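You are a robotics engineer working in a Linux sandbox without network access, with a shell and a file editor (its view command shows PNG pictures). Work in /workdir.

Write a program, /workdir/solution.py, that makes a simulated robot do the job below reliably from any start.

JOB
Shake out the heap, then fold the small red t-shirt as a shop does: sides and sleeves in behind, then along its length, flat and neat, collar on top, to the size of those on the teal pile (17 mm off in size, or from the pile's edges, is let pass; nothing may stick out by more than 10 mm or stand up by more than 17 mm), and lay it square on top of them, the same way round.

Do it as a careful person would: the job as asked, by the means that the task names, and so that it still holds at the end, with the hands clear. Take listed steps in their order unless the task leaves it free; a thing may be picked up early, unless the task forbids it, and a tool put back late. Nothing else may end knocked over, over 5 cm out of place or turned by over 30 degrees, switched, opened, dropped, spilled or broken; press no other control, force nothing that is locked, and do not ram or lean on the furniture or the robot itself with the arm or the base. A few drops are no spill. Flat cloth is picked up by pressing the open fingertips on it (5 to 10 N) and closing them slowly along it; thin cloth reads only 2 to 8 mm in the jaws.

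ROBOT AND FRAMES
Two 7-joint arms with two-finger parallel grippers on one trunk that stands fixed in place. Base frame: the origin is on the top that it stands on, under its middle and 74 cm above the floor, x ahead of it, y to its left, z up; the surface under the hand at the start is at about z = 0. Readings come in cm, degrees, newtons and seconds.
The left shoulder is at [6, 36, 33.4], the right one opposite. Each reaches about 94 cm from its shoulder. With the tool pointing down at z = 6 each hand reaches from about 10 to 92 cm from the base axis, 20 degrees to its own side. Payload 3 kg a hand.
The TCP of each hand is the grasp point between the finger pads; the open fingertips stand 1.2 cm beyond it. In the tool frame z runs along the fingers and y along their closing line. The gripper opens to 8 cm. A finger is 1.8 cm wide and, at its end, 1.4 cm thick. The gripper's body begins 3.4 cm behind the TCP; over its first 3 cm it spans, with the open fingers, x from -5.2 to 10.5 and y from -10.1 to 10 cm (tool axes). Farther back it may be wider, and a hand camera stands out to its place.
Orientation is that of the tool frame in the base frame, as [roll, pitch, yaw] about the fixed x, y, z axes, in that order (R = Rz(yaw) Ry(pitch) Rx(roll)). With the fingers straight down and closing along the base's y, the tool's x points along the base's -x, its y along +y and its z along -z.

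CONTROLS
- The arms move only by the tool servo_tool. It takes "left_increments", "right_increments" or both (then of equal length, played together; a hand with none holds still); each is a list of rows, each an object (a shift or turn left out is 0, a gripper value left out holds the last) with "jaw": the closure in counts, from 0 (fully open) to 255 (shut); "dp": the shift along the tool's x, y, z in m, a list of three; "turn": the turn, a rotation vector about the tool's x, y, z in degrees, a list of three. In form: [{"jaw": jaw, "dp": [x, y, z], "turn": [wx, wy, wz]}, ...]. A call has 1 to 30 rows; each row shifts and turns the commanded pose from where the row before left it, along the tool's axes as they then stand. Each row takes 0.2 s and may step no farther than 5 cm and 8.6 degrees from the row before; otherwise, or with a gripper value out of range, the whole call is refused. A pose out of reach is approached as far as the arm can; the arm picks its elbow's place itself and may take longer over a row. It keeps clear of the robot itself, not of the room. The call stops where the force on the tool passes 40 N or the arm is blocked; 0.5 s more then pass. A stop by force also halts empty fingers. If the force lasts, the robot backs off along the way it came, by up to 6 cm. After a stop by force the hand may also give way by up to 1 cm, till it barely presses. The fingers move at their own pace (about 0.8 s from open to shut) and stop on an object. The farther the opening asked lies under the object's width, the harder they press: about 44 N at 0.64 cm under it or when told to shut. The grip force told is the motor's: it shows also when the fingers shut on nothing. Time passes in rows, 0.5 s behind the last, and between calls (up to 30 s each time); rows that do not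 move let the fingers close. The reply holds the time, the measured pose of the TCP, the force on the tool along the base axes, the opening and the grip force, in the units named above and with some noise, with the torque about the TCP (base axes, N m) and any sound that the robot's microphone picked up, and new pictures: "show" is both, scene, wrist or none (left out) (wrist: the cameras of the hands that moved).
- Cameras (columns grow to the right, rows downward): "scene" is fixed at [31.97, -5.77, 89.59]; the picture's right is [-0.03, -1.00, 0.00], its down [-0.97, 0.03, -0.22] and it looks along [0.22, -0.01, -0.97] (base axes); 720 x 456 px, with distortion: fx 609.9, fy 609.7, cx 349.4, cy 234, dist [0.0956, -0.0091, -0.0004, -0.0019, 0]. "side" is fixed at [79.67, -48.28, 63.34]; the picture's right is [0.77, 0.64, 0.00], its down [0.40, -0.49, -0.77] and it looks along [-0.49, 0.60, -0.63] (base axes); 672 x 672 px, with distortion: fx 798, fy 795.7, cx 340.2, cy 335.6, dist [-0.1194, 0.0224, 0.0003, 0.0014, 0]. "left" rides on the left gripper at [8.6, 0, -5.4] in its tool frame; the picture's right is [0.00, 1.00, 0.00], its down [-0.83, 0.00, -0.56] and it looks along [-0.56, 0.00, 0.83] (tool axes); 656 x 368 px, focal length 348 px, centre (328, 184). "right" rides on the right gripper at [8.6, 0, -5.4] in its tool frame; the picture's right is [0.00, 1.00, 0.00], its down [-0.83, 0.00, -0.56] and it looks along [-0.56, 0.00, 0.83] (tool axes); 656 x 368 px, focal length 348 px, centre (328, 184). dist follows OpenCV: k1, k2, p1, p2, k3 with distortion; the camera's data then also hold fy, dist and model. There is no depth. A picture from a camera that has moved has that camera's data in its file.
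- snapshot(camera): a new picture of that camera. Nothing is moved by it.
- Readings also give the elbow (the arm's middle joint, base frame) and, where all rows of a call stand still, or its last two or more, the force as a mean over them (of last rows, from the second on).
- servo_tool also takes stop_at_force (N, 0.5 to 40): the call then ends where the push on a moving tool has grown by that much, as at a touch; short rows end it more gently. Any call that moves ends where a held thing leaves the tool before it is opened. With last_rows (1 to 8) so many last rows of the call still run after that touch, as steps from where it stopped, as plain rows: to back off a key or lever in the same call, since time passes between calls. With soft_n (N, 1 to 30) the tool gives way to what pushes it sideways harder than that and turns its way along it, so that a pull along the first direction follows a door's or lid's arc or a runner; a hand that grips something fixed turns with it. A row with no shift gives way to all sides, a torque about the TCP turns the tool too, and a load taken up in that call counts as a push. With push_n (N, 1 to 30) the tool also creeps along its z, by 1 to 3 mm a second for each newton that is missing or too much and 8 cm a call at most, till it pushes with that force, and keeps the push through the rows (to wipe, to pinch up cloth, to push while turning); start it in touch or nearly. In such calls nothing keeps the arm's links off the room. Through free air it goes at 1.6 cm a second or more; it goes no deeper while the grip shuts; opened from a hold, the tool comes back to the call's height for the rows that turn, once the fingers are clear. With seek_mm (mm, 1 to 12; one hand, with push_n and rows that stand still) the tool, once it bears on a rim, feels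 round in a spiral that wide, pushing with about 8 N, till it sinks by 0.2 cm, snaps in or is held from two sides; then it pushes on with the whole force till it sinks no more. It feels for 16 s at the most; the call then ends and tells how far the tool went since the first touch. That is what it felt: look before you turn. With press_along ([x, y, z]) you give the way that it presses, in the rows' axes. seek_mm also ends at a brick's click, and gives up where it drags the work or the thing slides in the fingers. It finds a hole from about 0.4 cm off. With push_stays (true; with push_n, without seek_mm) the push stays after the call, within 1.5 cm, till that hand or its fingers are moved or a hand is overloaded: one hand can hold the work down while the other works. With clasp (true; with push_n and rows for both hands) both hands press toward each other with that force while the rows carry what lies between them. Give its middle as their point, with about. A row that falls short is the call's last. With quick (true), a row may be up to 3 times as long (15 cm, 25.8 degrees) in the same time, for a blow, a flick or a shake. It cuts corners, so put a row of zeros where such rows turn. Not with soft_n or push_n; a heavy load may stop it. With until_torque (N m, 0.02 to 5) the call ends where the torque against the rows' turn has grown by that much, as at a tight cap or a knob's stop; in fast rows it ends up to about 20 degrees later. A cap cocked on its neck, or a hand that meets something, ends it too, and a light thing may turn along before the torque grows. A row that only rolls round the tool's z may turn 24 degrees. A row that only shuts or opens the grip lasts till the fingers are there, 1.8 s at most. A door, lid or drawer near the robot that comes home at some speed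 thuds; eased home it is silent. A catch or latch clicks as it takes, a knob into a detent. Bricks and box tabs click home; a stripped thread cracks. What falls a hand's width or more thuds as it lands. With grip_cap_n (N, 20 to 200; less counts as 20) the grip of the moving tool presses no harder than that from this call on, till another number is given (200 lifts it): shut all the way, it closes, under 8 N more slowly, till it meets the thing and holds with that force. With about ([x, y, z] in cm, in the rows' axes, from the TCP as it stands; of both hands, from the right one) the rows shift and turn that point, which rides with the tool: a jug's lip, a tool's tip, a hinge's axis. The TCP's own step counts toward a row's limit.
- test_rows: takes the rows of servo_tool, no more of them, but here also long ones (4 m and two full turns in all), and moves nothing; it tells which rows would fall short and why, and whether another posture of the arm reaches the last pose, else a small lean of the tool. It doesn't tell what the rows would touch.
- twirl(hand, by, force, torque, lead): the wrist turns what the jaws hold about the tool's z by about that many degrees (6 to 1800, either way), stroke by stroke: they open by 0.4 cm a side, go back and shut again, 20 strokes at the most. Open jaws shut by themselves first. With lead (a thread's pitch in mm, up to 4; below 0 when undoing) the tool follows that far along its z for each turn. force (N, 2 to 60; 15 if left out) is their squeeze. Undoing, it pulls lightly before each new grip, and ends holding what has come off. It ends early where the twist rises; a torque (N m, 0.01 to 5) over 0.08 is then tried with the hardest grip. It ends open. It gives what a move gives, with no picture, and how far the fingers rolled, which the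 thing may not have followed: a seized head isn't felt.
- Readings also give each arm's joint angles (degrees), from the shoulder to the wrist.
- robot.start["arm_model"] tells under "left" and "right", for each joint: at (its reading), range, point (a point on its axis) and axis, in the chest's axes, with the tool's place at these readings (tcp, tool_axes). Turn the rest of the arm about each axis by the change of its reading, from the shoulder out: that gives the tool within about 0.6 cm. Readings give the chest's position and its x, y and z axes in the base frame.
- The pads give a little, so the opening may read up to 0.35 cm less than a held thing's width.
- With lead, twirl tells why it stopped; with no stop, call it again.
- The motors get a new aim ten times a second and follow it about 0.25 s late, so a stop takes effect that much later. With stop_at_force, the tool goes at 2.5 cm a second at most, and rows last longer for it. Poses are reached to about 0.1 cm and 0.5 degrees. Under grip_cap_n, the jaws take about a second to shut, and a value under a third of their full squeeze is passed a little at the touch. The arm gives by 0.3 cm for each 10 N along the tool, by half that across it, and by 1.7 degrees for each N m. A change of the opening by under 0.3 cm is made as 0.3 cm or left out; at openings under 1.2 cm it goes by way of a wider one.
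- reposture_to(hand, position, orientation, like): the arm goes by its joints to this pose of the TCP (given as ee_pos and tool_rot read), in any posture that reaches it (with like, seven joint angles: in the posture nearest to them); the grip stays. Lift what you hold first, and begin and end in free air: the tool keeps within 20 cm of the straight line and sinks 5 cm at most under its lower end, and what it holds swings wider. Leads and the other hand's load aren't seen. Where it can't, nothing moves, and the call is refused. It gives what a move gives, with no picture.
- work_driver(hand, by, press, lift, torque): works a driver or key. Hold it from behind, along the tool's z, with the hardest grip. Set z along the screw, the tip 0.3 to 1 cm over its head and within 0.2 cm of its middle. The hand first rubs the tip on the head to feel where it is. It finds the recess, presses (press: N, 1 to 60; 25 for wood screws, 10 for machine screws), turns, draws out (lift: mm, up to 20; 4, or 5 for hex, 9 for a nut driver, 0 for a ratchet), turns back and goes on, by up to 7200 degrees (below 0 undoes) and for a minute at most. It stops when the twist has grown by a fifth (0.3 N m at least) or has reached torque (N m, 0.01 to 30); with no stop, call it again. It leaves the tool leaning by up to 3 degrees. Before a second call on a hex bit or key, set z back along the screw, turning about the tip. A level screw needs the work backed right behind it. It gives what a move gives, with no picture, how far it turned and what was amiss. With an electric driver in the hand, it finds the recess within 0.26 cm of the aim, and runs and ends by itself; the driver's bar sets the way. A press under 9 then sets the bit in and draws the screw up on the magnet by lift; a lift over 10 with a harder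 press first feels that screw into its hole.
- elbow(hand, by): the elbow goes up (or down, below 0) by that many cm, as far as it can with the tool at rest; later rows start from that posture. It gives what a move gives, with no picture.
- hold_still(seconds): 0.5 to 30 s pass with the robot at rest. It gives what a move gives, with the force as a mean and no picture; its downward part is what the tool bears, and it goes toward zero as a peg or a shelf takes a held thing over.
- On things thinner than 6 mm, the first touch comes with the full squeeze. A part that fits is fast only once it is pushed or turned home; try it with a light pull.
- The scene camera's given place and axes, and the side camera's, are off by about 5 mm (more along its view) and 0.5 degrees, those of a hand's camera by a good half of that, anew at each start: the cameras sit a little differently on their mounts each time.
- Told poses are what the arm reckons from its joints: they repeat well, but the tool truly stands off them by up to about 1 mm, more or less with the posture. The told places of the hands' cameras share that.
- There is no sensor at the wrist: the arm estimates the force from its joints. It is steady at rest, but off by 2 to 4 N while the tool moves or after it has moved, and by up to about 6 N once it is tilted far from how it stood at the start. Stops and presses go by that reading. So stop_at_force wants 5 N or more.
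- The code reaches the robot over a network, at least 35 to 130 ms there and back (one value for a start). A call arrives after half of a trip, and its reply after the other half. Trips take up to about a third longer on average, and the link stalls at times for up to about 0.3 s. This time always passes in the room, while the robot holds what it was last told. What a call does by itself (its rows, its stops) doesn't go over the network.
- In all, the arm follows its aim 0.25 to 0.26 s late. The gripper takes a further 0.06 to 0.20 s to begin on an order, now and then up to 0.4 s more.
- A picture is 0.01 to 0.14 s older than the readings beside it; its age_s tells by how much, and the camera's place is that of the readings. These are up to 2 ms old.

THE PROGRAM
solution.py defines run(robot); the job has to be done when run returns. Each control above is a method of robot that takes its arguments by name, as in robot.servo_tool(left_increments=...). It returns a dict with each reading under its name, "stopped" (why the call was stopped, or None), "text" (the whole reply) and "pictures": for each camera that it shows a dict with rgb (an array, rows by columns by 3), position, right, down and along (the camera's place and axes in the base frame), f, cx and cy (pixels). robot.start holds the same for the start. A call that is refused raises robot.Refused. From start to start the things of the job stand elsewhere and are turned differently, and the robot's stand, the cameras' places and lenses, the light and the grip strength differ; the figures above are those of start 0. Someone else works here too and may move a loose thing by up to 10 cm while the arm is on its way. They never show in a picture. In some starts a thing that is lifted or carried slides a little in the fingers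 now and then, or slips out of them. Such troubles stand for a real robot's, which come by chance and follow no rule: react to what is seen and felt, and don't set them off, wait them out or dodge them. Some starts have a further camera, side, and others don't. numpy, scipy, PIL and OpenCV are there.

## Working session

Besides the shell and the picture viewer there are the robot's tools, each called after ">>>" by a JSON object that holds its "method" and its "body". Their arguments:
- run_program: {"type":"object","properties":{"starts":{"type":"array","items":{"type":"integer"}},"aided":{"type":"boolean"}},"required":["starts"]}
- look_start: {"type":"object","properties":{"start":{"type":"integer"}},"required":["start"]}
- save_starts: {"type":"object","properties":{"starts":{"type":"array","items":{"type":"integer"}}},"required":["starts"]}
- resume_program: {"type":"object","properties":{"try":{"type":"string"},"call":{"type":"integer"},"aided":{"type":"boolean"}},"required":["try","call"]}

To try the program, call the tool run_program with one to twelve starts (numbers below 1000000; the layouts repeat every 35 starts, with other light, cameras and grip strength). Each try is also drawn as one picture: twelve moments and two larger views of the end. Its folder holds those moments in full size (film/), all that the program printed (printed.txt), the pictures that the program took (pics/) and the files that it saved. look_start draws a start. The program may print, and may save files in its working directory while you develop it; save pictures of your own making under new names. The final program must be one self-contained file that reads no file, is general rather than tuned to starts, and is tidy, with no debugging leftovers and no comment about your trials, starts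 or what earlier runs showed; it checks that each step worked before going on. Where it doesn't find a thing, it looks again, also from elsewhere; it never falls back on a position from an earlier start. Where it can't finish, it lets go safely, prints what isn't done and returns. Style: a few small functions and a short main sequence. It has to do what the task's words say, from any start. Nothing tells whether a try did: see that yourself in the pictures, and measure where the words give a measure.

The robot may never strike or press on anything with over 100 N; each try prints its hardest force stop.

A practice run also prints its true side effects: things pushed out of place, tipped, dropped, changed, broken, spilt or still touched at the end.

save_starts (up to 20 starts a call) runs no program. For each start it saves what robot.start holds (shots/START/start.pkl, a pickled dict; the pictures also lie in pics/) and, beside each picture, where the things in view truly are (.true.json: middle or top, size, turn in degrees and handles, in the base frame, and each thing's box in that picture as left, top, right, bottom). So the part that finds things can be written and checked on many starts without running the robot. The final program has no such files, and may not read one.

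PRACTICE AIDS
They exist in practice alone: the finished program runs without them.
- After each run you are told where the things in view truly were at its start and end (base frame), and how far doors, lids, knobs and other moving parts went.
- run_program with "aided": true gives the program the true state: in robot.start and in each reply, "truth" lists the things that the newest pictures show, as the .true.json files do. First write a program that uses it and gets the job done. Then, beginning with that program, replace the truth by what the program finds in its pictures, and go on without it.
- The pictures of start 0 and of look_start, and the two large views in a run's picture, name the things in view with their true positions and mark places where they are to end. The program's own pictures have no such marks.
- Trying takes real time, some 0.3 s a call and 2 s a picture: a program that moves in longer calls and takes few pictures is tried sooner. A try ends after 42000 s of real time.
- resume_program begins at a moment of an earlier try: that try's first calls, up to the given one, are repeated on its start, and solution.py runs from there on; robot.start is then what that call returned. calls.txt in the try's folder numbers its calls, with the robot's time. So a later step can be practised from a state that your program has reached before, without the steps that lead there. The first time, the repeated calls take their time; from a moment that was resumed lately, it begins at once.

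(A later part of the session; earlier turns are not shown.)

```bash
cd /workdir && cat src/d_seeing.py
```

```text
# ---------------------------------------------------------------- finding things

Box = namedtuple("Box", "frame width length")  # the frame's origin is the middle
Room = namedtuple("Room", "table free_depth air_depth pile_depth pile_top")
EMPTY_ROOM = Room(None, None, np.full(MAP_XY.shape[:2], 99.0), np.full(MAP_XY.shape[:2], -99.0), 0.0)
PILE_TOP = 4.2  # a tray and two folded shirts

# Half the outline of a flat t-shirt of this cut, from the hem's middle round to the neck.
HEM_CORNER, ARMPIT, CUFF_LOW, CUFF_HIGH, SHOULDER, NECK_SIDE, NECK = HALF_SHIRT = np.array(
    [(15.9, 0), (15.9, 23.8), (20, 25), (24, 33), (14, 39.1), (5.2, 42.5), (0, 41.5)])
MIRROR = np.array([-1, 1])
SHIRT = trace(np.vstack([HALF_SHIRT, HALF_SHIRT[::-1] * MIRROR, HEM_CORNER]))
BODY = SHIRT[(SHIRT[:, 1] < ARMPIT[1] - 2) | (np.abs(SHIRT[:, 0]) < SHOULDER[0] - 1)]


def survey(rig, room):
    """Pictures of the whole table from both hands."""
    pictures = []
    for tilt in (0, -23, -45):
        rig.jump(poses(np.array([[42, 20], [42, -20]]), 47, 0, np.array([tilt, 0])), room)
        pictures += [rig.picture(hand) for hand in BOTH]
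    return pictures


def opposite_views(rig, room, target, angle, distance, slant):
    """Two pictures of a point [x, y, z] by one hand, slanting in from opposite sides, best along the angle."""
    paths, bonus = [], []
    for hand in BOTH:
        for off in (0, 20, -20, 45, -45, 90):
            yaws = wrap(angle + off, middle_yaw(hand, target[:2]) - 90, 180) + np.array([0, 180])
            pose = poses(target, target[2] + distance * np.cos(np.radians(slant)), yaws, (slant - 26) * direction(yaws))
            pose[:, :2] -= distance * np.sin(np.radians(slant)) * direction(yaws)
            pose[:, :3] -= CAMERA_PLACE @ tool_axes(pose)
            paths.append((hand, one_hand(hand, pose, room)))
            bonus.append(min(margins(paths[-1][1], room).min(), 3) - abs(off) / 45 - 0.01 * norm(target - SHOULDERS[hand]))
    hand, path = paths[np.argmax(bonus)]
    pictures = []
    for station in sorted(eased(path, room)[0] if max(bonus) < -2 else path, key=lambda s: abs(s - rig.station())[hand, 3]):
        rig.jump(station, room)
        pictures.append(balanced(rig.picture(hand), room.table))
    return pictures


def box_round(mask, angle):
    """The least rectangle round a mask, with its length nearest to the given angle."""
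    points = MAP_XY[mask]
    frames = [Frame(np.zeros(2), angle + turn) for turn in np.arange(-45, 45, 0.5)]
    ends = np.array([np.percentile(frame.local(points[::3]), (0.5, 99.5), axis=0) for frame in frames])
    frame = frames[np.argmin(np.diff(ends, axis=1).prod(-1))]
    low, high = np.percentile(frame.local(points), (0.05, 99.95), axis=0)
    return Box(Frame(frame.at((low + high) / 2), frame.angle), *(high - low + CELL))


def patch_in(pictures, test, z, where):
    return largest(opened(agreed(pictures, test, z) & where, 0.6))


def aligned(pictures, test, z, where):
    """Two opposite views, each moved half way to the other, which cancels the camera's mounting error."""
    masks = [patch_in([picture], test, z, where).astype(np.float32) for picture in pictures]
    both = np.logical_and(*(sample(picture, MAP_XY, z)[1] for picture in pictures)) & where
    first, second = (np.where(both, 2 * mask - 1, 0).astype(np.float32) for mask in masks)
    match = cv2.matchTemplate(np.pad(first, 12), second * (depth_in(both) > 12 * CELL), cv2.TM_CCORR)
    shift = np.r_[CELL * (np.array(np.unravel_index(match.argmax(), match.shape)) - 12), 0]
    return [dict(picture, position=picture["position"] + k * shift) for picture, k in zip(pictures, (-0.5, 0.5))]


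def measure_pile(pictures, where):
    """The top shirt of the pile; its frame points to the collar, which is the end with the blunt corners."""
    mask = patch_in(pictures, is_teal, PILE_TOP, where)
    if not mask.any():
        raise Trouble("the pile is not in view")
    box = box_round(mask, 0)
    whole = patch_in(aligned(pictures, is_teal, PILE_TOP - 1, where), is_teal, PILE_TOP - 1, where)
    fills = []
    for angle in box.frame.angle + np.arange(0, 360, 90):
        end = box_round(whole, angle)
        strip = np.stack(np.meshgrid(np.linspace(-0.45, 0.45, 30) * end.width, end.length / 2 - np.linspace(0.2, 2.5, 12)), -1)
        fills.append((lookup(whole, end.frame.at(strip)).mean() + (end.width > end.length), angle, end))
    _, angle, end = min(fills)
    return Box(Frame(box.frame.origin, angle), end.width, end.length)


def room_round(table, pictures):
    """What is free on the table, given the pile on its tray and the robot's feet."""
    pile = patch_in(pictures, is_teal, 3.5, table)
    if pile.sum() * CELL ** 2 < 100:
        raise Trouble("the pile is not in view")
    pile_depth = depth_in(largest(pile, convex=True)) + 1.2
    feet = (norm(MAP_XY[..., None, :] - COLUMNS[:, :2]) - COLUMNS[:, 2]).min(-1)
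    air = np.maximum(depth_in(table) + 3, np.minimum(34 - np.abs(MAP_XY[..., 1]), 62 - MAP_XY[..., 0]))
    return Room(table, np.min([depth_in(table), -pile_depth - 2.5, feet - 4], 0), air, pile_depth, 5.0)


def red_patch(pictures, room, z=0.3):
    mask = patch_in(pictures, is_red, z, depth_in(room.table) > -0.5)
    if mask.sum() * CELL ** 2 < 80:
        raise Trouble("the red shirt is not in view")
    return mask


def corners_of(mask, reach):
    """The convex corners of a mask's outline, with how far the outline turns at each."""
    contour = max(cv2.findContours(mask.astype(np.uint8), cv2.RETR_EXTERNAL, cv2.CHAIN_APPROX_NONE)[0], key=len)
    points = MAP_XY[contour[:, 0, 1], contour[:, 0, 0]]
    points = trace(np.vstack([points, points[:1]]), 0.25)[:-1]
    count = int(reach / 0.25)
    turn = wrap(heading(np.roll(points, -count, 0) - points) - heading(points - np.roll(points, count, 0)))
    turn *= np.sign(turn.sum())
    peaks = (turn >= np.max([np.roll(turn, k) for k in range(-count, count + 1)], 0)) & (turn > 25)
    return points[peaks], turn[peaks]


def far_tips(mask):
    """Pairs of tips that stick out of a crumpled shirt, the sharpest and farthest apart first."""
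    tips, turn = corners_of(mask, 2.5)
    first, second = np.triu_indices(len(tips), 1)
    worth = norm(tips[first] - tips[second]) + 0.03 * np.minimum(turn[first], 90) + 0.03 * np.minimum(turn[second], 90)
    order = np.argsort(-worth)[:6]
    return np.stack([tips[first], tips[second]], 1)[order], worth[order]


def find_hem(mask):
    """The best match of two square corners a hem's width apart: its frame, its width and its misfit."""
    depth, (tips, _), found = depth_in(mask), corners_of(mask, 3), [(None, 0, np.inf)]
    for a in tips:
        for b in tips[np.abs(norm(tips - a) - 2 * HEM_CORNER[0] + 4) < 5.5]:
            frame, width = Frame((a + b) / 2, heading(a - b) - 90), norm(a - b)
            if lookup(depth, frame.at((0, 6))) > 0:
                rim = trace(np.array([(-1, 9), (-1, 0), (1, 0), (1, 9)]) * (width / 2, 1))
                misfit = [np.minimum(np.abs(lookup(depth, frame.at(line))), 3).mean() for line in (rim, SHIRT)]
                found.append((frame, width, misfit[0] + 0.2 * misfit[1] + 0.1 * abs(width - 2 * HEM_CORNER[0] + 2)))
    return min(found, key=lambda entry: entry[2])


def fitted(mask, frame, outline):
    """The frame, near the given one, in which an outline best follows the mask's edge."""
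    depth = depth_in(mask)

    def misfit(change):
        points = Frame(frame.origin + change[:2], frame.angle + 2 * change[2]).at(outline)
        return np.minimum(np.abs(lookup(depth, points)), 2).mean()

    best = minimize(misfit, np.zeros(3), method="Nelder-Mead", options=dict(initial_simplex=np.eye(4, 3) * 1.5, xatol=0.02))
    return Frame(frame.origin + best.x[:2], frame.angle + 2 * best.x[2])


def edge_of(mask, frame, start, way):
    """The last point of a mask on a line, in the frame's coordinates."""
    line = np.asarray(start, float) + np.arange(0, 45, 0.05)[:, None] * unit(way)
    return line[np.flatnonzero(np.r_[True, lookup(mask, frame.at(line))[1:]])[-1]]


def cuff_of(mask, frame, side):
    """The outermost point of a sleeve."""
    return max((edge_of(mask, frame, (0, v), (side, 0)) for v in range(29, 35)), key=lambda point: side * point[0])


def misfit_of(mask, frame, outline):
    """How far nine tenths of an outline lie from the mask's edge at the most."""
    return np.percentile(np.abs(lookup(depth_in(mask), frame.at(outline))), 90)


def centred(mask, frame, places):
    """The frame along the middle of a folded shirt, and the shirt's widths at the places v."""
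    edges = np.array([[edge_of(mask, frame, (0, v), (side, 0))[0] for side in SIDES] for v in places])
    slope, offset = np.polyfit(places, edges.mean(1), 1)
    return Frame(frame.at((offset, 0)), frame.angle + np.degrees(slope)), edges @ SIDES


def ends_of(mask, frame):
    """Where a mask begins and ends along the frame."""
    return np.percentile(frame.local(MAP_XY[mask])[:, 1], (0.05, 99.95))


def detail(picture, xy, z, fine, coarse):
    """The picture's fine pattern of light and dark on a grid of points."""
    brightness = np.log(sample(picture, xy, z)[0].sum(-1))
    return cv2.GaussianBlur(brightness, (0, 0), fine) - cv2.GaussianBlur(brightness, (0, 0), coarse)


def neckline_contrast(pictures, collar):
    """How clearly the deep arc of the front's neckline shows below the collar's tips."""
    step, scores = 0.06, []
    xy = collar.at(np.stack(np.meshgrid(np.arange(-7, 7, step), np.arange(-11, -2, step)), -1))
    u = np.arange(-4, 4, step)
    for picture in pictures:
        pattern = detail(picture, xy, 0.4, 1.5, 6)
        pattern = np.clip(pattern / pattern[:int(7 / step)].std(), -3, 3)
        scores.append(max(-pattern[((apex + 11 + bend * u ** 2) / step).astype(int), ((u + shift + 7) / step).astype(int)].mean()
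                          for apex in np.arange(-7.6, -5, 0.1) for bend in (0.08, 0.1, 0.12, 0.14)
                          for shift in np.arange(-1.5, 1.6, 0.25)))
    return np.mean(scores)


def relief(pictures, xy, heights):
    """For each point, the height at which two pictures match best; not a number where they match at none."""
    matches = []
    for z in heights:
        first, second = (detail(picture, xy, z, 0.8, 4) for picture in pictures)
        both, *each = (cv2.GaussianBlur(product, (0, 0), 5) for product in (first * second, first ** 2, second ** 2))
        matches.append(both / np.sqrt(each[0] * each[1] + 1e-12))
    return np.where(np.max(matches, 0) > 0.6, heights[np.argmax(matches, 0)], np.nan)


def close_look(rig, room, frame, middle, distance):
    """Two opposite pictures of the cloth that lies round [v, z] of the frame, and its mask."""
    v, z = middle
    pictures = opposite_views(rig, room, np.r_[frame.at((0, v)), z], frame.angle, distance, 18)
    pictures = aligned(pictures, is_red, z, room.table)
    return pictures, red_patch(pictures, room, z)


def look_at_pile(rig, room):
    middle, angle = MAP_XY[room.pile_depth > 0].mean(0), box_round(room.pile_depth > 0, 0).frame.angle
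    return measure_pile(opposite_views(rig, room, np.r_[middle, PILE_TOP], angle + 45, 46, 25), norm(MAP_XY - middle) < 26)
```

```bash
cd /workdir && cat src/e_plans.py
```

```text
# ---------------------------------------------------------------- the paths of each step
# The functions take a frame, or many at once, and give both ways of sharing the work between the hands.

HEM_INSET = 1.6  # how far from its corners the hem is held
HEM_HALF = HEM_CORNER[0] - HEM_INSET
GRIP_HALF = 7.0  # how far from its middle the hem is held once the sides are in
CARRY_HALF = 5.9  # the same for the packet's fold; held farther out, the sides swing out as it hangs
LAY_DROP, PUT_DROP, PUT_ON, TAPER = 1.0, 3.2, 0, (0, 1)
Lay = namedtuple("Lay", "merit frame way next_way half length height")


def either_way(a, b, a_z, b_z, angle):
    """Paths with the left hand on a, and on b; a lies to the left of b, seen along the angle."""
    return np.stack([facing_hands(a, b, a_z, b_z, wrap(angle)), facing_hands(b, a, b_z, a_z, wrap(angle + 180))])


def paired(frame, a, b, turn=0):
    """Paths through two lines of [u, v, z]; a lies to the left of b, seen along the frame after the turn."""
    return either_way(frame.at(a[:, :2]), frame.at(b[:, :2]), a[:, 2], b[:, 2], frame.angle + turn)


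def abreast(frame, half, v, z):
    """Paths with the hands side by side, across the frame."""
    line = np.stack(np.broadcast_arrays(half, np.asarray(v, float), z), -1)
    return paired(frame, line, line * (-1, 1, 1))


def pick_paths(frame, half=HEM_HALF, v=2.2):
    return abreast(frame, half, (v, v + 4, v + 10), (0, 18, 40))


def lay_paths(frame, half, length, height):
    """Slanting down and backward, so that the cloth trails out along the frame."""
    return abreast(frame, half, 2.2 + length * np.array([1, 0.66, 0.33, 0.07, 0]),
                   LAY_DROP + (height - LAY_DROP) * np.array([1, 0.66, 0.33, 0.04, 0]))


def arcs(grips, creases, way, arch, thickness, count):
    """For each grip, the line of [u, v, z] that carries it over its crease, and one point for the way out."""
    turn = np.linspace(0, np.pi, count)[:, None]
    reach = ((creases - grips) @ way)[:, None, None]
    lines = np.concatenate([grips[:, None] + way * reach * (1 - np.cos(turn)), thickness + arch * reach * np.sin(turn)], -1)
    return np.concatenate([lines, lines[:, -1:] + np.r_[4 * np.asarray(way), 5]], 1)


def side_fold_paths(frame, side, grips, width, thickness, count=9):
    """The first grip is at the sleeve, the second at the hem, where the crease runs farther in."""
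    creases = side * np.array([[width / 2 + TAPER[0], 0], [width / 2 - TAPER[1], 0]])
    return paired(frame, *arcs(grips, creases, np.array([-side, 0]), 0.75, thickness, count), -90)


def single_paths(frame, line, room):
    """Paths of either hand alone through a line of [u, v, z], with its fingers closing across the frame."""
    xy = frame.at(line[:, :2])
    return np.stack([one_hand(hand, poses(xy, line[:, 2], wrap(frame.angle, middle_yaw(hand, xy.mean(0)), 180)), room)
                     for hand in BOTH])


def length_fold_paths(frame, grips, crease, count=9):
    return paired(frame, *arcs(grips, np.array([0, crease]), np.array([0, 1]), 0.6, 2.2, count))


def transfer_paths(fold, bite, length, pile):
    """Up from the packet's fold, and down on the pile the other way, which turns the packet over."""
    hang, target = length - bite, Frame(pile.frame.origin, pile.frame.angle + 180)
    return (abreast(fold, CARRY_HALF, bite + hang * np.array([0, 0.1, 0.5, 0.6]), (1, 5, 0.7 * hang, hang + 9)),
            abreast(target, CARRY_HALF, length / 2 - bite + PUT_ON - np.array([hang + 3, hang + 3, hang / 2 + 3, 3, 0]),
                    PILE_TOP + np.array([hang + 7, hang + 2.5, hang / 2 + 2.5, PUT_DROP + 0.6, PUT_DROP])))


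def merits_of(paths, room):
    return eased(paths, room)[1]


def spare_room(frames, outline, room):
    return reduce(np.minimum, (lookup(room.free_depth, frames.at([point]))[..., 0] for point in outline))


def frames_with_room(outline, room, most=600):
    """Frames spread over the table in which an outline lies on free wood and the hands come near its foot."""
    grid = np.stack(np.meshgrid(np.arange(10, 80, 2.5), np.arange(-60, 60, 2.5), np.arange(-180, 180, 10)), -1)
    grid = np.random.default_rng(0).permutation(grid.reshape(-1, 1, 3))
    spare = spare_room(Frame(grid[..., :2], grid[..., 2]), outline, room)
    grid = grid[spare >= min(1, np.sort(spare)[-150])]
    near = margins(abreast(Frame(grid[..., :2], grid[..., 2]), HEM_HALF, (2.2,), 0), room).max((0, 2))
    grid = grid[near >= min(-9, np.sort(near)[-50])][:most]
    return Frame(grid[..., :2], grid[..., 2])


def fold_merits(frames, pile, room):
    """How well the arms can fold a shirt that lies in these frames and take it to the pile."""
    crease = NECK_SIDE[1] - pile.length
    lift, put = transfer_paths(Frame(frames.at((0, crease)), frames.angle), 3, pile.length, pile)
    lift, put = merits_of(lift[..., ::3, :, :], room), merits_of(put, room)
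    steps = [length_fold_paths(frames, np.array([(GRIP_HALF, 2.4), (-GRIP_HALF, 2.4)]), crease, 2)]
    for side in SIDES:
        steps.append(side_fold_paths(frames, side, np.array([(22.5, 29.5), (14.5, 1.5)]) * (side, 1), pile.width, 1, 2))
    transfer = np.minimum(lift.T, put + max(1.5 - put.max(), 0)).max(-1)
    return np.min([transfer] + [merits_of(paths, room).max(0) for paths in steps], 0)


def best_lays(room, frames, spare, sequels, *extent):
    """The best frame for each way to lay the shirt and each way to go on, whose merits are in `sequels`."""
    laying, lays = merits_of(lay_paths(frames, *extent), room), []
    for way in BOTH:
        for next_way, sequel in sequels:
            merits = np.min([laying[way], sequel, spare], 0) + 0.1 * np.minimum(spare, 6)
            index = merits.argmax()
            lays.append(Lay(merits[index], Frame(frames.origin[index, 0], frames.angle[index, 0]), way, next_way, *extent))
    return lays


def lays_to_fold(pile, room):
    """Where the shirt can be laid flat by its hem and then be folded."""
    frames = frames_with_room(SHIRT[::3], room)
    spare = np.minimum(spare_room(frames, SHIRT, room) - 1, spare_room(frames, [(-15, 43), (15, 43), (0, 46)], room))
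    return best_lays(room, frames, spare, [(None, fold_merits(frames, pile, room))], HEM_HALF + 0.5, 45, 41)


def lays_to_regrip(room):
    """Where the hem can be put down to be taken up afresh."""
    outline = trace(np.array([(-16, 0), (16, 0), (18, 34), (-18, 34), (-16, 0)]), 4)
    frames = frames_with_room(outline, room, 1200)
    picks = list(enumerate(merits_of(pick_paths(frames), room)))
    return best_lays(room, frames, spare_room(frames, outline, room), picks, HEM_HALF + 0.5, 30, 34)


def lays_to_spread(room):
    """Where the shirt can be laid by its sleeves so that both hands then reach its hem."""
    outline = trace(np.array([(-21, 0), (21, 0), (15, 12), (15, 34), (-15, 34), (-15, 12), (-21, 0)]), 4)
    frames = frames_with_room(outline, room, 1200)
    picks = list(enumerate(merits_of(pick_paths(Frame(frames.at((0, 27)), frames.angle + 180)), room)))
    return best_lays(room, frames, spare_room(frames, outline, room), picks, 23, 36, 30)
```

```bash
cd /workdir && cat src/f_hands.py src/g_steps.py
```

```text
# ---------------------------------------------------------------- handling cloth

def approach(rig, room, station, opening, hands=BOTH):
    """Bring the empty hands down to a station from above."""
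    above, apart = station.copy(), station[:, :2] - station[::-1, :2]
    above[:, :2] += np.clip(30 - norm(apart), 0, 4)[:, None] * unit(apart)
    above[hands, 2] += 15
    rig.jump(eased(above[None], room)[0][0], room)
    rig.go(moved(station, z=station[:, 2] + 3), station, hands=hands, opening=opening)


def pinch(rig, room, station, opening, toward, clear=1.0, hands=BOTH):
    """Press the open fingertips on the cloth and close them along it, to meet at the station; tells whether they hold it.

    While they close, the hands shift by half the opening times `toward`: one finger then stands still.
    """
    start = moved(station, -opening / 2 * toward)
    start[hands, :3] -= clear * tool_axes(start)[hands, 2]
    approach(rig, room, start, opening, hands)
    rig.play([rig.station()] * int(4 + 3 * clear), hands, push_n=7)
    here, shut = rig.station(), np.linspace(0, 1, 7)[1:]
    rig.play([moved(here, k * opening / 2 * toward) for k in np.r_[shut, 1, 1, 1]], hands, dict(enumerate(opening * (1 - shut))))
    rig.go(moved(rig.station(), z=here[:, 2] + 1), hands=hands, opening=0)
    if rig.holds(hands):
        return True
    let_go(rig, -toward, 1, hands=hands)
    return False


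def let_go(rig, way, sweep, opening=2.4, hands=BOTH):
    """Open the fingers the way that the cloth is to fall, sweep on to lay its edge over, and rise."""
    here = rig.station()
    steps = [(k * opening / 2, 0) for k in (0.33, 0.67, 1)]
    steps += [(opening / 2 + k * sweep, z) for k, z in ((0.3, 0), (0.65, 0), (1, 0.2), (1.3, 1.5), (1.3, 5), (1.3, 8))]
    rig.play([moved(here, shift * way, here[:, 2] + z) for shift, z in steps], hands,
             {row: opening * (row + 1) / 3 for row in range(3)})


def shake_and_lay(rig, room, lay, sweep):
    """Pull the hanging shirt taut between the hands, shake it, and lay it down."""
    half = min(norm(np.diff(rig.station()[:, :2], axis=0))[0] / 2, lay.half - 1)
    spots = [abreast(lay.frame, np.r_[half, [lay.half] * 3], v + np.array([0, 0, -5, 5]), 47)[lay.way]
             for v in lay.length * np.array([0.9, 0.65, 0.4])]
    slack, taut = best_of(spots, room, (0.4, 0.2, 0))[:2]
    rig.travel(slack, room, 47)
    rig.raise_elbows()
    rig.go(taut, step=0.5, stop_at_force=5)
    rig.check_hold()
    here = rig.station()
    flick = np.r_[5 * direction(lay.frame.angle), 2, 0, 0, 0]
    half = norm(np.diff(here[:, :2], axis=0))[0] / 2 - (0.5 if rig.now["stopped"] else 0.1)
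    here[:, :2] = here[:, :2].mean(0) + half * unit(here[:, :2] - here[:, :2].mean(0))
    rig.play([here + k * flick for k in (0, 1, -1, 1, -1, 0, 0, 0)], quick=True)
    rig.check_hold()
    rig.go(eased(lay_paths(lay.frame, half, lay.length, lay.height)[lay.way], room)[0], step=3.5)
    rig.check_hold()
    let_go(rig, -direction(lay.frame.angle), sweep, 4)


def spread_by_tips(rig, room, mask, lay):
    """Take the shirt by two far tips, which lets its hem fall free."""
    paths, bonus = [], []
    for (a, b), worth in zip(*far_tips(mask)):
        paths += list(pick_paths(Frame((a + b) / 2, heading(a - b) - 90), norm(a - b) / 2 - 1.6, 0))
        bonus += [2 * worth] * 2
    path = best_of(paths, room, np.array(bonus))
    if pinch(rig, room, path[0], 3.5, np.array([0.1, 0]), clear=3):
        rig.go(path[1:])
        shake_and_lay(rig, room, lay, 0)


def fold_over(rig, room, path, way, opening):
    """Pinch the cloth at the start of a path, carry it over and lay it down; tells whether the fingers got hold of it."""
    if not pinch(rig, room, moved(path[0], z=0), opening, way):
        return False
    rig.go(path[1:-1], step=1.6)
    rig.check_hold()
    let_go(rig, way, 2)
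    return True


def alone(frame, line, room):
    """The better hand's path through a line of [u, v, z], and that hand."""
    paths, merits = eased(single_paths(frame, np.asarray(line, float), room), room)
    hand = int(np.argmax(merits - 0.02 * np.abs(norm(frame.at(line[0][:2]) - SHOULDERS[:, :2]) - 50)))
    return paths[hand], (hand,)


def fetch(rig, room, mask, goal):
    """Carry the shirt with one hand to a free place."""
    spot = MAP_XY.reshape(-1, 2)[(depth_in(mask) + np.minimum(np.abs(room.pile_depth), 5)).argmax()]
    top, far = room.pile_top * (lookup(room.pile_depth, spot) > -3), norm(goal - spot)
    path, hands = alone(Frame(spot, heading(goal - spot)), [(0, 0, top), (0, 0, 47), (0, far - 8, 47), (0, far + 8, 4)], room)
    if pinch(rig, room, path[0], 4, np.array([0.1, 0]), 4, hands):
        rig.go(path[1:], hands=hands)
        let_go(rig, unit(goal - spot), 0, 5, hands)


def stroke_sleeve(rig, room, frame, side):
    """Stroke a sleeve from its seam to its cuff."""
    path, hands = alone(frame, np.array([(12, 33, 8), (12, 33, 1), (23, 28, 1), (24, 28, 9)]) * (side, 1, 1), room)
    approach(rig, room, path[0], 0, hands)
    rig.go(path[1:], hands=hands, step=1.3)


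def pat(rig, room, frame, lines, z, opening=2.0, spacing=4.0):
    """Press the cloth down to the height z, spot by spot along a polyline of [u, v]."""
    spots = trace(lines, spacing)[:, ::-1] * MIRROR
    path, hands = alone(Frame(frame.origin, frame.angle + 90), np.pad(spots, ((0, 0), (0, 1))), room._replace(pile_top=0))
    path[..., 4:] = path[norm(path[..., 4:]).sum(1).argmax(), :, 4:]
    approach(rig, room, moved(path[0], z=np.maximum(path[0, :, 2], z + 3.5)), opening, hands)
    for first in range(0, len(path), 6):
        rig.play([moved(spot, z=z + up) for spot in path[first:first + 6] for up in (3.5, 0.8, 0, 0, 3.5)], hands)
        require(not rig.now["stopped"], "the patting was cut short")


# ---------------------------------------------------------------- the steps of the job

Plans = namedtuple("Plans", "spread regrip fold")


def promise(lay, plans):
    """The merit of a lay together with the last one, which has to turn the shirt over so that its sleeves fall outward."""
    return min(lay.merit, plans.fold[1 - lay.next_way].merit) + 0.05 * lay.merit


def next_hem_lay(picks, face_down, plans):
    """The way to pick the hem and the lay to put it down; changing the way turns the shirt over."""
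    options = [(min(picks[1 - lay.way] + 1, lay.merit) + 0.6, 1 - lay.way, lay) for lay in plans.fold if not face_down]
    options += [(min(picks[way] + 1, promise(lay, plans)), way, lay) for lay in plans.regrip for way in BOTH
                if face_down in (None, way != lay.way)]
    return max(options, key=lambda option: option[0] + 0.01 * option[2].merit)[1:]


def lies_face_down(rig, room, frame, mask):
    collar = Frame(frame.at((0, ends_of(mask, frame)[1])), frame.angle)
    pictures = opposite_views(rig, room, np.r_[collar.at((0, -5)), 0], frame.angle, 32, 15)
    contrast = neckline_contrast(pictures, collar)
    note("neck", pictures, frame=tuple(collar), value=contrast)
    return facing_hook(frame, contrast < 1.2)


def look_at_spread(rig, room, frame):
    """The frame and mask of the shirt that was just laid, and the sides whose sleeves are not out; None if it is askew."""
    pictures, mask = close_look(rig, room, frame, (23, 0.3), 62)
    frame = fitted(mask, frame, BODY)
    spans = [side * cuff_of(mask, frame, side)[0] for side in SIDES]
    note("flat", pictures, mask=mask, frame=tuple(frame), value=(misfit_of(mask, frame, BODY), spans))
    return frame, mask, list(SIDES[np.less(spans, CUFF_HIGH[0] - 2)]) if misfit_of(mask, frame, BODY) < 1.2 else None


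def smooth_sleeves(rig, room, frame, mask, short):
    """Stroke out the sleeves that lie folded; returns the shirt's frame and mask, or None if one stays tucked under."""
    for _ in range(2):
        if short:
            for side in short:
                stroke_sleeve(rig, room, frame, side)
            frame, mask, short = look_at_spread(rig, room, frame)
    return (frame, mask) if short == [] else None


def shake_out(rig, room, plans):
    """Shake the shirt and lay it until it lies flat and face down where it can be folded; returns its frame and mask."""
    face_down, spread = None, max(plans.spread, key=lambda lay: promise(lay, plans))
    for _ in range(ROUNDS):
        pictures = [balanced(picture, room.table) for picture in survey(rig, room)]
        mask = red_patch(pictures, room)
        hem, width, misfit = find_hem(mask)
        note("survey", pictures, mask=mask, value=(misfit, width))
        paths, picks = eased(pick_paths(hem, width / 2 - HEM_INSET), room) if misfit < 2 else (None, np.zeros(2))
        if room.pile_depth[mask].max() > 4 or picks.max() < -1.5:
            fetch(rig, room, mask, spread.frame.at((0, 20)))
            face_down = None
        elif paths is None:
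            spread_by_tips(rig, room, mask, spread)
            face_down = None
        else:
            way, lay = next_hem_lay(picks, face_down, plans)
            note("hem", None, value=(picks, way, lay.way, lay.next_way, lay.frame))
            if not pinch(rig, room, paths[way, 0], 3.2, direction(hem.angle)):
                continue
            rig.go(paths[way, 1:])
            shake_and_lay(rig, room, lay, 2 * (way != lay.way))
            if face_down is not None:
                face_down = face_down == (way == lay.way)
            if lay.next_way is None:
                frame, mask, short = look_at_spread(rig, room, lay.frame)
                if short is not None:
                    face_down = lies_face_down(rig, room, frame, mask)
                if face_down and (flat := smooth_sleeves(rig, room, frame, mask, short)):
                    return flat
    raise Trouble("the shirt does not come to lie flat")


ROUNDS, THICK = 6, 1.5


def fold_side(rig, room, frame, mask, side, width):
    """Fold one side and its sleeve in over the back; returns the new mask."""
    thickness = THICK + np.array([0.6 * (side < 0), 0])  # the second sleeve comes to lie on the first
    for bite in (2.2, 2.6, 3.0):
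        hem = edge_of(mask, frame, (side * 12, 10), (0, -1))[1]
        corner = edge_of(mask, frame, (0, hem + 2.5), (side, 0))
        grips = np.array([cuff_of(mask, frame, side) - (side * (bite + 0.6), 1), corner - (side * bite, 1.1)])
        path = best_of(side_fold_paths(frame, side, grips, width, thickness[:, None, None]), room)
        folded = fold_over(rig, room, path, direction(frame.angle - 90 * side), bite + 1.2)
        pictures, mask = close_look(rig, room, frame, (21, 0.5), 60)
        if folded:
            break
    edges = np.array([edge_of(mask, frame, (0, v), (side, 0))[0] for v in (4, 12, 20, 28, 36)])
    note("side", pictures, mask=mask, frame=tuple(frame), value=edges)
    require(np.abs(side * edges - width / 2).max() < 3.5, "a side is not folded in straight")
    return mask


def fold_length(rig, room, frame, mask, pile):
    """Fold the hem up to the collar; returns the frame of the fold and the packet's length."""
    for bite in (2.4, 2.8, 3.2):
        frame, _ = centred(mask, frame, np.arange(4, 38, 3))
        grips = np.array([edge_of(mask, frame, (side * GRIP_HALF, 10), (0, -1)) + (0, bite) for side in SIDES])
        crease = ends_of(mask, frame)[1] - pile.length
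        path = best_of(length_fold_paths(frame, grips, crease - CREASE), room)
        if fold_over(rig, room, path, direction(frame.angle), bite + 1.2):
            break
        _, mask = close_look(rig, room, frame, (21, 0.5), 60)
    pictures, mask = close_look(rig, room, frame, (crease + pile.length / 2, 1.2), 42)
    frame, widths = centred(mask, frame, crease + np.linspace(0.15, 0.75, 7) * pile.length)
    start, end = ends_of(mask, frame)
    note("length", pictures, mask=mask, frame=tuple(frame), value=(widths, start - crease, end - start))
    require(max(abs(widths.max() - pile.width), abs(end - start - pile.length)) < 2.5, "the packet has the wrong size")
    return Frame(frame.at((0, start)), frame.angle), end - start


CREASE = 1.3


def stack(rig, room, fold, length, pile, bite=3.0):
    """Take the packet by its fold and lay it on the pile, collar up."""
    (lift, lifting), (put, putting) = (eased(paths, room) for paths in transfer_paths(fold, bite, length, pile))
    way = np.minimum(lifting, putting).argmax()
    require(any(pinch(rig, room, lift[way, 0], bite + 1.5, direction(fold.angle), 1.5) for _ in range(2)),
            "the fingers do not get hold of the packet")
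    probe(rig, "pinched")
    rig.go(lift[way, 1:], step=2)
    rig.travel(put[way, 0], room, length + 6, step=2)
    probe(rig, "over")
    rig.check_hold()
    rig.go(put[way, 1:], step=1.6)
    rig.check_hold()
    probe(rig, "put")
    let_go(rig, -direction(pile.frame.angle), 0, 3)


def check_stack(rig, room, pile):
    pictures, mask = close_look(rig, room, pile.frame, (0, PILE_TOP + 1.2), 42)
    ends = np.percentile(pile.frame.local(MAP_XY[mask]), (0.05, 99.95), axis=0)
    note("pile", pictures, mask=mask, frame=tuple(pile.frame), value=(ends - np.outer((-0.5, 0.5), pile[1:])).ravel())


def do_job(rig):
    pictures = survey(rig, EMPTY_ROOM)
    table = find_table(pictures)
    room = room_round(table, [balanced(picture, table) for picture in pictures])
    pile = look_at_pile(rig, room)
    plans = Plans(lays_to_spread(room), lays_to_regrip(room), lays_to_fold(pile, room))
    plans = plan_hook(room, pile, plans)
    frame, mask = shake_out(rig, room, plans)
    for side in SIDES:
        mask = fold_side(rig, room, frame, mask, side, pile.width)
    fold, length = fold_length(rig, room, frame, mask, pile)
    pile = look_at_pile(rig, room)
    stack(rig, room, fold, length, pile)
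    check_stack(rig, room, pile)
    return room, pile
```

```bash
cd /workdir && cat dev/e28.py dev/hooks.py dev/devlog.py dev/build.sh dev/l.sh
```

```text
def experiment(rig):
    global RIG, TAPER, ROUNDS
    RIG = rig; k = claim(); ROUNDS = 5
    TAPER = ((0.7, 0.3), (0.7, -0.3))[k % 2]; PATS = k // 2 % 2
    log('NOTE PARAMS', TAPER, PATS)
    pictures = survey(rig, EMPTY_ROOM)
    table = find_table(pictures)
    room = room_round(table, [balanced(picture, table) for picture in pictures])
    pile = look_at_pile(rig, room)
    plans = plan_hook(room, pile, Plans(lays_to_spread(room), lays_to_regrip(room), lays_to_fold(pile, room)))
    globals()['facing_hook'] = lambda frame, said: True
    frame, mask = shake_out(rig, room, plans)
    for side in SIDES:
        mask = fold_side(rig, room, frame, mask, side, pile.width)
    if PATS:
        for side in SIDES:
            pat(rig, room, frame, [edge_of(mask, frame, (0, v), (side, 0)) - (0.4 * side, 0) for v in (19, 10, 1.5)], 0.6, 0, 2.5)
        pictures, mask = close_look(rig, room, frame, (21, 0.5), 60)
        note("sidepat", pictures, mask=mask, frame=tuple(frame), value=centred(mask, frame, np.arange(4, 38, 8))[1])
    fold, length = fold_length(rig, room, frame, mask, pile)
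    pile = look_at_pile(rig, room)
    stack(rig, room, fold, length, pile)
    check_stack(rig, room, pile)
    pat(rig, room, pile.frame, [(8, 7), (8, -9), (4, -9), (4, 7), (-4, 7), (-4, -9), (-8, -9), (-8, 7)], PILE_TOP + 1.5)
    check_stack(rig, room, pile)
RIG = None
def fmt(v):
    if isinstance(v, (list, tuple, np.ndarray)): return '[' + ' '.join(fmt(x) for x in v) + ']'
    return ('%.2f' % v).rstrip('0').rstrip('.') if isinstance(v, (float, np.floating)) else str(v)
def note(tag, pictures, value=None, **kw):
    if pictures: save(RIG, tag, pictures, value=value, **kw)
    log('NOTE', tag, RIG.robot.n, fmt(value), 'top', (RIG.robot.things.get('red') or {}).get('top_z') if pictures else '')
def truth_down(frame):
    c = frame.local(np.array(RIG.robot.things['red']['own_corners'])[:, :2]); return bool(c[0, 0] < c[1, 0])
def facing_hook(frame, said):
    if 'red' in RIG.robot.things and said != truth_down(frame): log('NOTE FACING WRONG'); return not said
    return said
def plan_hook(room, pile, plans):
    pickle.dump(dict(room=tuple(room), pile=(tuple(pile.frame), pile.width, pile.length)), open('room.pkl', 'wb'))
    log('PILE', fmt(pile)); log('PLAN', fmt([l[:4] for p in plans for l in p])); return plans
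def probe(rig, tag, cams=('left', 'right')):
    if 'red' not in rig.robot.things: return
    for c in cams: rig.robot.snapshot(camera=c)
    s = rig.station(); fr = Frame(s[:, :2].mean(0), heading(s[0, :2] - s[1, :2]) - 90); t = rig.robot.things['red']
    P = np.array(t['own_corners'] + [t['neck']])
    log('NOTE', tag, rig.robot.n, 'z', fmt(s[:, 2]), 'tilt', fmt(norm(s[:, 4:]).round()), fmt(np.c_[fr.local(P[:, :2]), P[:, 2]].round(1)))


# ---- dev
import pickle, time
LOG = open('log.txt', 'w')
def log(*a): print(*a, file=LOG, flush=True)
np.set_printoptions(precision=2, suppress=True, linewidth=200)
class Spy:
    def __init__(s, robot): s.r = robot; s.start = robot.start; s.n = 0; s.truth = robot.start.get('truth') or []; s.Refused = robot.Refused; s.clock = 0; s.saved = 0; s.things = {}
    def __getattr__(s, name):
        def call(**kw):
            t = time.time(); s.n += 1
            try: r = getattr(s.r, name)(**kw)
            except s.Refused as e: log('REFUSED', s.n, name, kw.get('hand'), np.round(kw.get('position', 0), 1), e); raise
            for x in r.get('truth') or []:
                if 'red' in x['name']: s.things['red'] = x
            if 'left_ee_pos' in r and name != 'test_rows':
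                g = Rig(s); g.now = r; s.clock = r['clock']
                log(f"#{s.n} real {time.time()-t:.0f} clk {r['clock']}", *[f"{h[0]} {g.pose(i).round(1).tolist()} F{r[h+'_force']} g{r[h+'_finger_gap']}" for i, h in enumerate(NAMES)],
                    str(r['stopped'])[:60], [k for k in kw if 'incr' not in k], len(kw.get('left_increments') or kw.get('right_increments') or []), name[:5],
                    'J', *[np.rint(r[h + '_joint angles']).astype(int).tolist() for h in NAMES], 'E', *[np.rint(r[h + '_elbow']).astype(int).tolist() for h in NAMES])
            return r
        return call
def small(p): return dict(p, rgb=p['rgb'].astype(np.float16) if p['rgb'].dtype != np.uint8 else p['rgb'])
def save(rig, tag, pictures, **kw):
    s = rig.robot
    pickle.dump(dict(kw, tag=tag, n=s.n, clock=s.clock, truth=s.things.get('red'), pictures=[small(p) for p in pictures]), open(f'look{s.saved:02d}.pkl', 'wb')); s.saved += 1
    log('LOOK', s.saved - 1, tag, 'call', s.n, s.things.get('red'))
import os
def claim():
    for k in range(1000):
        try: os.mkdir(f'/workdir/dev/claims/{k}'); return k
        except FileExistsError: pass
def restore(run, look):
    r = pickle.load(open(f'/workdir/runs/{run}/room.pkl', 'rb')); pickle.dump(r, open('room.pkl', 'wb'))
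    d = pickle.load(open(f'/workdir/runs/{run}/look{look:02d}.pkl', 'rb'))
    return Room(*r['room']), Box(Frame(*r['pile'][0]), *r['pile'][1:]), Frame(*d['frame']), d.get('mask')
def which(rig, table):
    """the entry of table {(run, call): ...} whose logged pose equals the present one"""
    import re
    best = []
    for (run, call) in table:
        lines = [l for l in open(f'/workdir/runs/{run}/log.txt') if l.startswith('#') and int(l.split()[0][1:]) <= call]
        p = np.array([eval(x) for x in re.findall(r' [lr] (\[[^\]]*\])', lines[-1])])
        best.append((np.abs(p - rig.station())[:, :3].sum(), run, call))
    log('WHICH', sorted(best)); return min(best)[1:]
def looker(rig, room):
    def look(tag, frame, v, distance=55, z=0.3):
        pictures, mask = close_look(rig, room, frame, v, distance, z); save(rig, tag, pictures, mask=mask, frame=tuple(frame))
        t = rig.robot.things.get('red') or {}; print(tag, rig.robot.n, t.get('lies_open'), t.get('top_z'), end='; '); return mask
    return look
def run(robot):
    rig = Rig(Spy(robot))
    try: experiment(rig)
    except Trouble as e: print('TROUBLE', rig.robot.n, e); log('TROUBLE', e, rig.now['text'])
cd /workdir; cat src/[a-z]_*.py dev/devlog.py dev/hooks.py ${1:-dev/exp.py} > solution.py; cd /tmp && python -c "exec(open('/workdir/solution.py').read())"
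rm -rf /workdir/dev/claims; mkdir /workdir/dev/claims
#!/bin/sh
# l.sh RUN start from to [J]
awk -v a=$3 -v b=$4 '/^#/{n=substr($1,2)+0; if(n>=a&&n<=b)print}' /workdir/runs/$1_start$2/log.txt | sed -e 's/real [0-9]* //; s/, /,/g; s/\.0\([],]\)/\1/g; s/-0\([],]\)/0\1/g; s/None //; s/\[\] //' -e "s/\['hand','position','orientation','like'\] 0 //" | if [ -z "$5" ]; then sed 's/ J .*//'; else cat; fi
```

```bash
cd /workdir && cat dev/fk.py dev/fake.py dev/v.py dev/h.py dev/w.py dev/t9.py; ls runs | tail -30; du -sh runs; df -h /workdir | tail -1
```

```text
exec(open('/workdir/dev/v.py').read().split("if __name__")[0])
import re
DH=[(0,33.3,0),(0,0,-90),(0,31.6,90),(8.25,0,90),(-8.25,38.4,-90),(0,0,90),(8.8,0,90)]
SPH={1:[(0,-7,0,6),(0,-3,0,6),(0,0,-12,6),(0,0,-17,6),(0,-4,-6,6)],2:[(0,0,3,6),(0,0,7,6),(0,-12,0,6),(0,-17,0,6),(0,-6,4,6)],3:[(0,0,-6,5),(0,0,-10,6),(8,6,0,5.5),(8,2,0,5.5)],4:[(0,0,2,5.5),(0,0,6,5.5),(-8,9.5,0,6),(-8,6,0,5.5)],
5:[(0,5.5,0,5),(0,8,0,5),(0,0,-22,6),(0,5,-18,5),(0,8,-14,3),(0,8.5,-11,3),(0,9,-8,3),(0,9.5,-5,3)],6:[(0,0,0,5),(8.5,3.5,0,5),(8.5,-1,0,4.8)],7:[(0,0,7,4.6)]}
def fk(h,J):
    q=np.array(J,float)*((-1,1,-1,-1,-1,1,-1) if h==0 else (1,1,1,-1,1,1,1)); q[5]=180-J[5]
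    T=np.eye(4); T[:3,3]=(6,36*SIDES[h],0.1); out=[]
    for (a,d,al),t in zip(DH,np.radians(q)):
        al=np.radians(al); c,s,ca,sa=np.cos(t),np.sin(t),np.cos(al),np.sin(al)
        T=T@np.array([[c,-s,0,a],[s*ca,c*ca,-sa,-d*sa],[s*sa,c*sa,ca,d*ca],[0,0,0,1]]); out.append(T)
    return out
def spheres(h,J,pose,mirror=(1,1)):
    T=fk(h,J); S=[]
    for k,v in SPH.items():
        for x in v:
            p=np.array(x[:3],float); p[2 if k in (2,4,6) else 1]*=mirror[h]; S.append(np.r_[T[k-1][:3,:3]@p+T[k-1][:3,3],x[3],k])
    ax=tool_axes(pose)
    for x in [(0,y,z,3) for y in (-7,-3,3,7) for z in (-7.5,-10)]+[(8.6,0,-7,2.6)]: S.append(np.r_[pose[:3]+np.array(x[:3])@ax,x[3],8])
    return np.array(S)
def states(pat='runs/01[79]_*/log.txt'):
    for f in sorted(glob.glob(pat)):
        for l in open(f):
            if l.startswith('#') and ' J ' in l:
                P=np.array([eval(x) for x in re.findall(r' [lr] (\[[^\]]*\])',l)]); J=[eval(x) for x in re.findall(r'\[[^\]]*\]',l.split(' J ')[1])]
                yield f[5:8]+'/'+f[14:-8]+l.split()[0],P,J,l
def gap(P,J,mirror=(1,1)):
    a,b=(spheres(h,J[h],P[h],mirror) for h in BOTH); D=norm(a[:,None,:3]-b[:,:3])-a[:,None,3]-b[:,3]; i,j=np.unravel_index(D.argmin(),D.shape); return D.min(),int(a[i,4]),int(b[j,4])
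def azim(h,J,P):
    T=fk(h,J); w=T[5][:3,3]; top=T[6][:3,3]; return wrap(heading(w-top)-heading(SHOULDERS[h]-top)),norm(w-SHOULDERS[h])
"""Kinematic stand-in that replays saved pictures: catches coding errors before a run."""
import sys,pickle,os,numpy as np
from scipy.spatial.transform import Rotation
class Fake:
    class Refused(Exception): pass
    def __init__(s,k):
        s.start=pickle.load(open(f'/workdir/shots/{k}/start.pkl','rb')); s.d=pickle.load(open(f'/workdir/data/s{k}.pkl','rb')); s.start['truth']=s.d['start']
        s.now={k:v for k,v in s.start.items() if k!='pictures'}
    def servo_tool(s,**kw):
        r=dict(s.now); r['stopped']=None
        for h in ('left','right'):
            p=np.array(r[h+'_ee_pos'],float); R=Rotation.from_euler('xyz',r[h+'_tool_rot'],degrees=True); rows=kw.get(h+'_increments',[]); assert len(rows)<=30
            for row in rows:
                k=3 if kw.get('quick') else 1
                assert np.linalg.norm(row['dp'])<=0.05*k and np.linalg.norm(row['turn'])<=8.6*k,(row,np.linalg.norm(row['turn']))
                p=p+R.apply(row['dp'])*100; R=R*Rotation.from_rotvec(row['turn'],degrees=True)
                if 'jaw' in row: r[h+'_finger_gap']=max(8*(1-row['jaw']/255),0.3)
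                if 'stop_at_force' in kw and p[2]<5.9 and p[1]>5 and len(kw)==2 and r[h+'_finger_gap']<1: r['stopped']='touch'; break
            r[h+'_ee_pos']=p.tolist(); r[h+'_tool_rot']=R.as_euler('xyz',degrees=True).tolist()
        r['clock']=round(r['clock']+0.5+0.2*len(kw.get('left_increments') or kw.get('right_increments')),1); s.now=r; return r
    def reposture_to(s,hand,position,orientation,like):
        s.now=dict(s.now,stopped=None,**{hand+'_ee_pos':position,hand+'_tool_rot':orientation}); return s.now
    def elbow(s,hand,by): return s.now
    def hold_still(s,seconds): return s.now
    def snapshot(s,camera):
        p=np.array(s.now[camera+'_ee_pos']); R=Rotation.from_euler('xyz',s.now[camera+'_tool_rot'],degrees=True)
        c=p+R.apply([8.6,0,-5.4]); a=R.apply([-0.56,0,0.83])
        return dict(pictures={camera:min(s.d['views'],key=lambda v:np.linalg.norm(v['position']-c)+30*np.linalg.norm(v['along']-a))},truth=s.d['start'])
os.chdir('/tmp'); G={}; exec(compile(open('/workdir/solution.py').read(),'/workdir/solution.py','exec'),G)
if sys.argv[1]=='all':
    def L(f):
        d=pickle.load(open(f'/workdir/runs/{f}.pkl','rb'))
        for p in d['pictures']: p['rgb']=p['rgb'].astype(np.float32)
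        return d
    sv=G['survey']; n=[0]
    def survey(rig,room):
        r=sv(rig,room); n[0]+=1
        return r if n[0]<3 else [dict(p,rgb=p['rgb']*np.float32([200,176,140])-4) for p in L('012_start11/look00')['pictures']]
    G['survey']=survey; seq=iter(['012_start11/look01','016_start11/look01','016_start11/look03','016_start11/look04','016_start11/look05'])
    def close_look(*a):
        fr=sys._getframe(1); n=fr.f_code.co_name
        f={'look_at_spread':'012_start11/look01','fold_length':'016_start11/look04','check_stack':'016_start11/look05'}.get(n) or ('016_start11/look04' if a[4]<50 else '016_start11/look01' if fr.f_locals.get('side')==1 else '016_start11/look03')
        d=L(f); return d['pictures'],d['mask']
    G['close_look']=close_look; ov=G['opposite_views']
    G['opposite_views']=lambda rig,room,t,a,d,s: L('012_start11/look02')['pictures'] if d==32 else ov(rig,room,t,a,d,s)
    ss=G['smooth_sleeves']; G['smooth_sleeves']=lambda rig,room,f,m,short: ss(rig,room,f,m,short) or (f,m)
    G['next_hem_lay']=lambda p,f,plans:(0,plans.fold[0]._replace(frame=G['Frame'](*L('012_start11/look01')['frame']))); G['facing_hook']=lambda f,s:s; sys.argv=['','11']
for k in sys.argv[1:]: G['run'](Fake(int(k))); print()
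"""v.py RUN starts... [--tags a,b] : top views of saved looks in the shirt's frame"""
import pickle, sys, glob, cv2, numpy as np
exec(''.join(open(f).read() for f in sorted(glob.glob('/workdir/src/[a-z]_*.py'))))
np.set_printoptions(precision=1,suppress=True,linewidth=200)
def load(f):
    d=pickle.load(open(f,'rb'))
    for p in d['pictures']: p['rgb']=p['rgb'].astype(np.float32)
    return d
def top(d,S=7,u=(-28,28),v=(-8,46),z=0.3,which=None,mark=True):
    fr=Frame(*d['frame']) if 'frame' in d else Frame(MAP_XY[d['mask']].mean(0)-(19,0),0)
    uv=np.stack(np.meshgrid(np.arange(u[1],u[0],-1/S),np.arange(v[1],v[0],-1/S)),-1); xy=fr.at(uv)
    im=np.zeros(xy.shape[:2]+(3,)); w=np.zeros(xy.shape[:2])-1e9
    for i,p in enumerate(d['pictures']):
        if which is not None and i!=which: continue
        c,seen=sample(p,xy,z); q=np.where(seen,-norm(xy-p['position'][:2])*(len(d['pictures'])>2)-i*0.01,-1e8); m=q>w; im[m]=c[m]; w[m]=q[m]
    im=np.clip(im*np.array([215,200,170]),0,255).astype(np.uint8)[:,:,::-1].copy()
    px=lambda q:(int((u[1]-q[0])*S),int((v[1]-q[1])*S))
    t=d['truth']
    if t and mark:
        for i,c in enumerate(t['own_corners']+[t['neck']]):
            cv2.circle(im,px(fr.local(np.array(c[:2]))),3,[(255,0,0),(255,255,0),(0,255,0),(0,255,255),(255,255,255)][i],-1)
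    return im
def sheet(ims,n,out='/workdir/viz/a.jpg'):
    ims=ims+[ims[0]*0]*(-len(ims)%n)
    cv2.imwrite(out,np.vstack([np.hstack(ims[i:i+n]) for i in range(0,len(ims),n)]),[1,88])
if __name__=='__main__':
    a=[x for x in sys.argv[1:] if '=' not in x]; o=dict(x.split('=') for x in sys.argv[1:] if '=' in x)
    ims=[]
    for s in a[1:]:
        for f in sorted(glob.glob(f'/workdir/runs/{a[0]}_start{s}/look*.pkl')):
            d=load(f)
            if 'tags' in o and not any(d['tag'].startswith(t) for t in o['tags'].split(',')): continue
            im=top(d,float(o.get('S',7)),eval(o.get('u','(-28,28)')),eval(o.get('v','(-8,46)')),float(o.get('z',0.3)),mark='nomark' not in o)
            cv2.putText(im,f"{s}/{f[-6:-4]} {d['tag']} {d['truth'] and d['truth']['lies_open']}",(3,14),0,0.5,(0,0,0),1); ims.append(im)
    sheet(ims,int(o.get('n',4)))
"""h.py RUN start/look ... : stereo height maps"""
exec(open('/workdir/dev/v.py').read().split("if __name__")[0])
def relief(pictures,xy,heights,win=9):
    sc=[]
    for z in heights:
        g=[]
        for p in pictures:
            c,seen=sample(p,xy,z); a=np.log(c.sum(-1)); a=cv2.GaussianBlur(a,(0,0),0.8)-cv2.GaussianBlur(a,(0,0),4); g.append(a)
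        B=lambda x:cv2.GaussianBlur(x,(0,0),win/2)
        sc.append(B(g[0]*g[1])/np.sqrt(B(g[0]**2)*B(g[1]**2)+1e-10))
    sc=np.array(sc); return heights[sc.argmax(0)],sc.max(0)
def hmap(d,S,u,v,z0,z1=5):
    fr=Frame(*d['frame']); uv=np.stack(np.meshgrid(np.arange(u[1],u[0],-1/S),np.arange(v[1],v[0],-1/S)),-1)
    h,q=relief(d['pictures'][:2],fr.at(uv),np.arange(z0-1.5,z0+z1,0.08))
    im=cv2.applyColorMap(np.clip((h-z0+0.5)/5*255,0,255).astype(np.uint8),cv2.COLORMAP_TURBO); im[q<0.4]=128
    for y in range(14,h.shape[0],28):
        for x in range(4,h.shape[1]-20,34):
            if q[y,x+10]>0.4: cv2.putText(im,'%.1f'%(h[y,x+10]-z0),(x,y+4),0,0.35,(0,0,0),1)
    return im
if __name__=='__main__':
    a=[x for x in sys.argv[1:] if '=' not in x]; o=dict(x.split('=') for x in sys.argv[1:] if '=' in x); ims=[]
    for s in a[1:]:
        st,k=s.split('/'); d=load(f'/workdir/runs/{a[0]}_start{st}/look{int(k):02d}.pkl'); u,v=eval(o.get('u','(-14,14)')),eval(o.get('v','(-6,24)')); z0=float(o.get('z',0))
        ims+=[top(d,12,u,v,z0+1,0,False),hmap(d,12,u,v,z0)]
    sheet(ims,int(o.get('n',4)))
"""w.py RUN_startS [first last] : sheet of the program's pictures"""
import cv2,numpy as np,sys,glob
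fs=sorted(glob.glob(f'/workdir/runs/{sys.argv[1]}/pics/*.png'))[int(sys.argv[2]):int(sys.argv[3]) or None]
ims=[cv2.putText(cv2.resize(cv2.imread(f),(656,368))[:,140:516].copy(),f.split('/')[-1],(4,16),0,0.5,(255,0,0),1) for f in fs]
ims+=[ims[0]*0]*(-len(ims)%4)
cv2.imwrite('/workdir/viz/b.jpg',np.vstack([np.hstack(ims[i:i+4]) for i in range(0,len(ims),4)]))
exec(open('dev/t8.py').read())
for s in map(int,sys.argv[1:]):
    room,pile=room_of(s); t=time.time()
    F,R,S=lays_to_fold(pile,room),lays_to_regrip(room),lays_to_spread(room)
    put=merits_of(transfer_paths(pile.frame,3,22,pile)[1],room)
    print('%2d'%s,'%2.0fs'%(time.time()-t),' / '.join('%3.0f %3.0f %4.0f: %4.1f'%(*l.frame.origin,l.frame.angle,l.merit) for l in F),'| regrip',np.array([l.merit for l in R]),'spread',np.array([l.merit for l in S]),'put',put,flush=True)
021_start1
021_start106
021_start133
021_start141
021_start168
021_start176
021_start203
021_start28
021_start36
021_start63
021_start71
021_start98
022_start61
023_start61
024_start61
025_start61
026_start61
027_start61
028_start100
028_start101
028_start70
028_start72
028_start74
028_start75
028_start78
028_start82
028_start84
028_start86
028_start87
028_start94
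2.9G	runs
/dev/vda        252G  4.7G   77G   6% /
```

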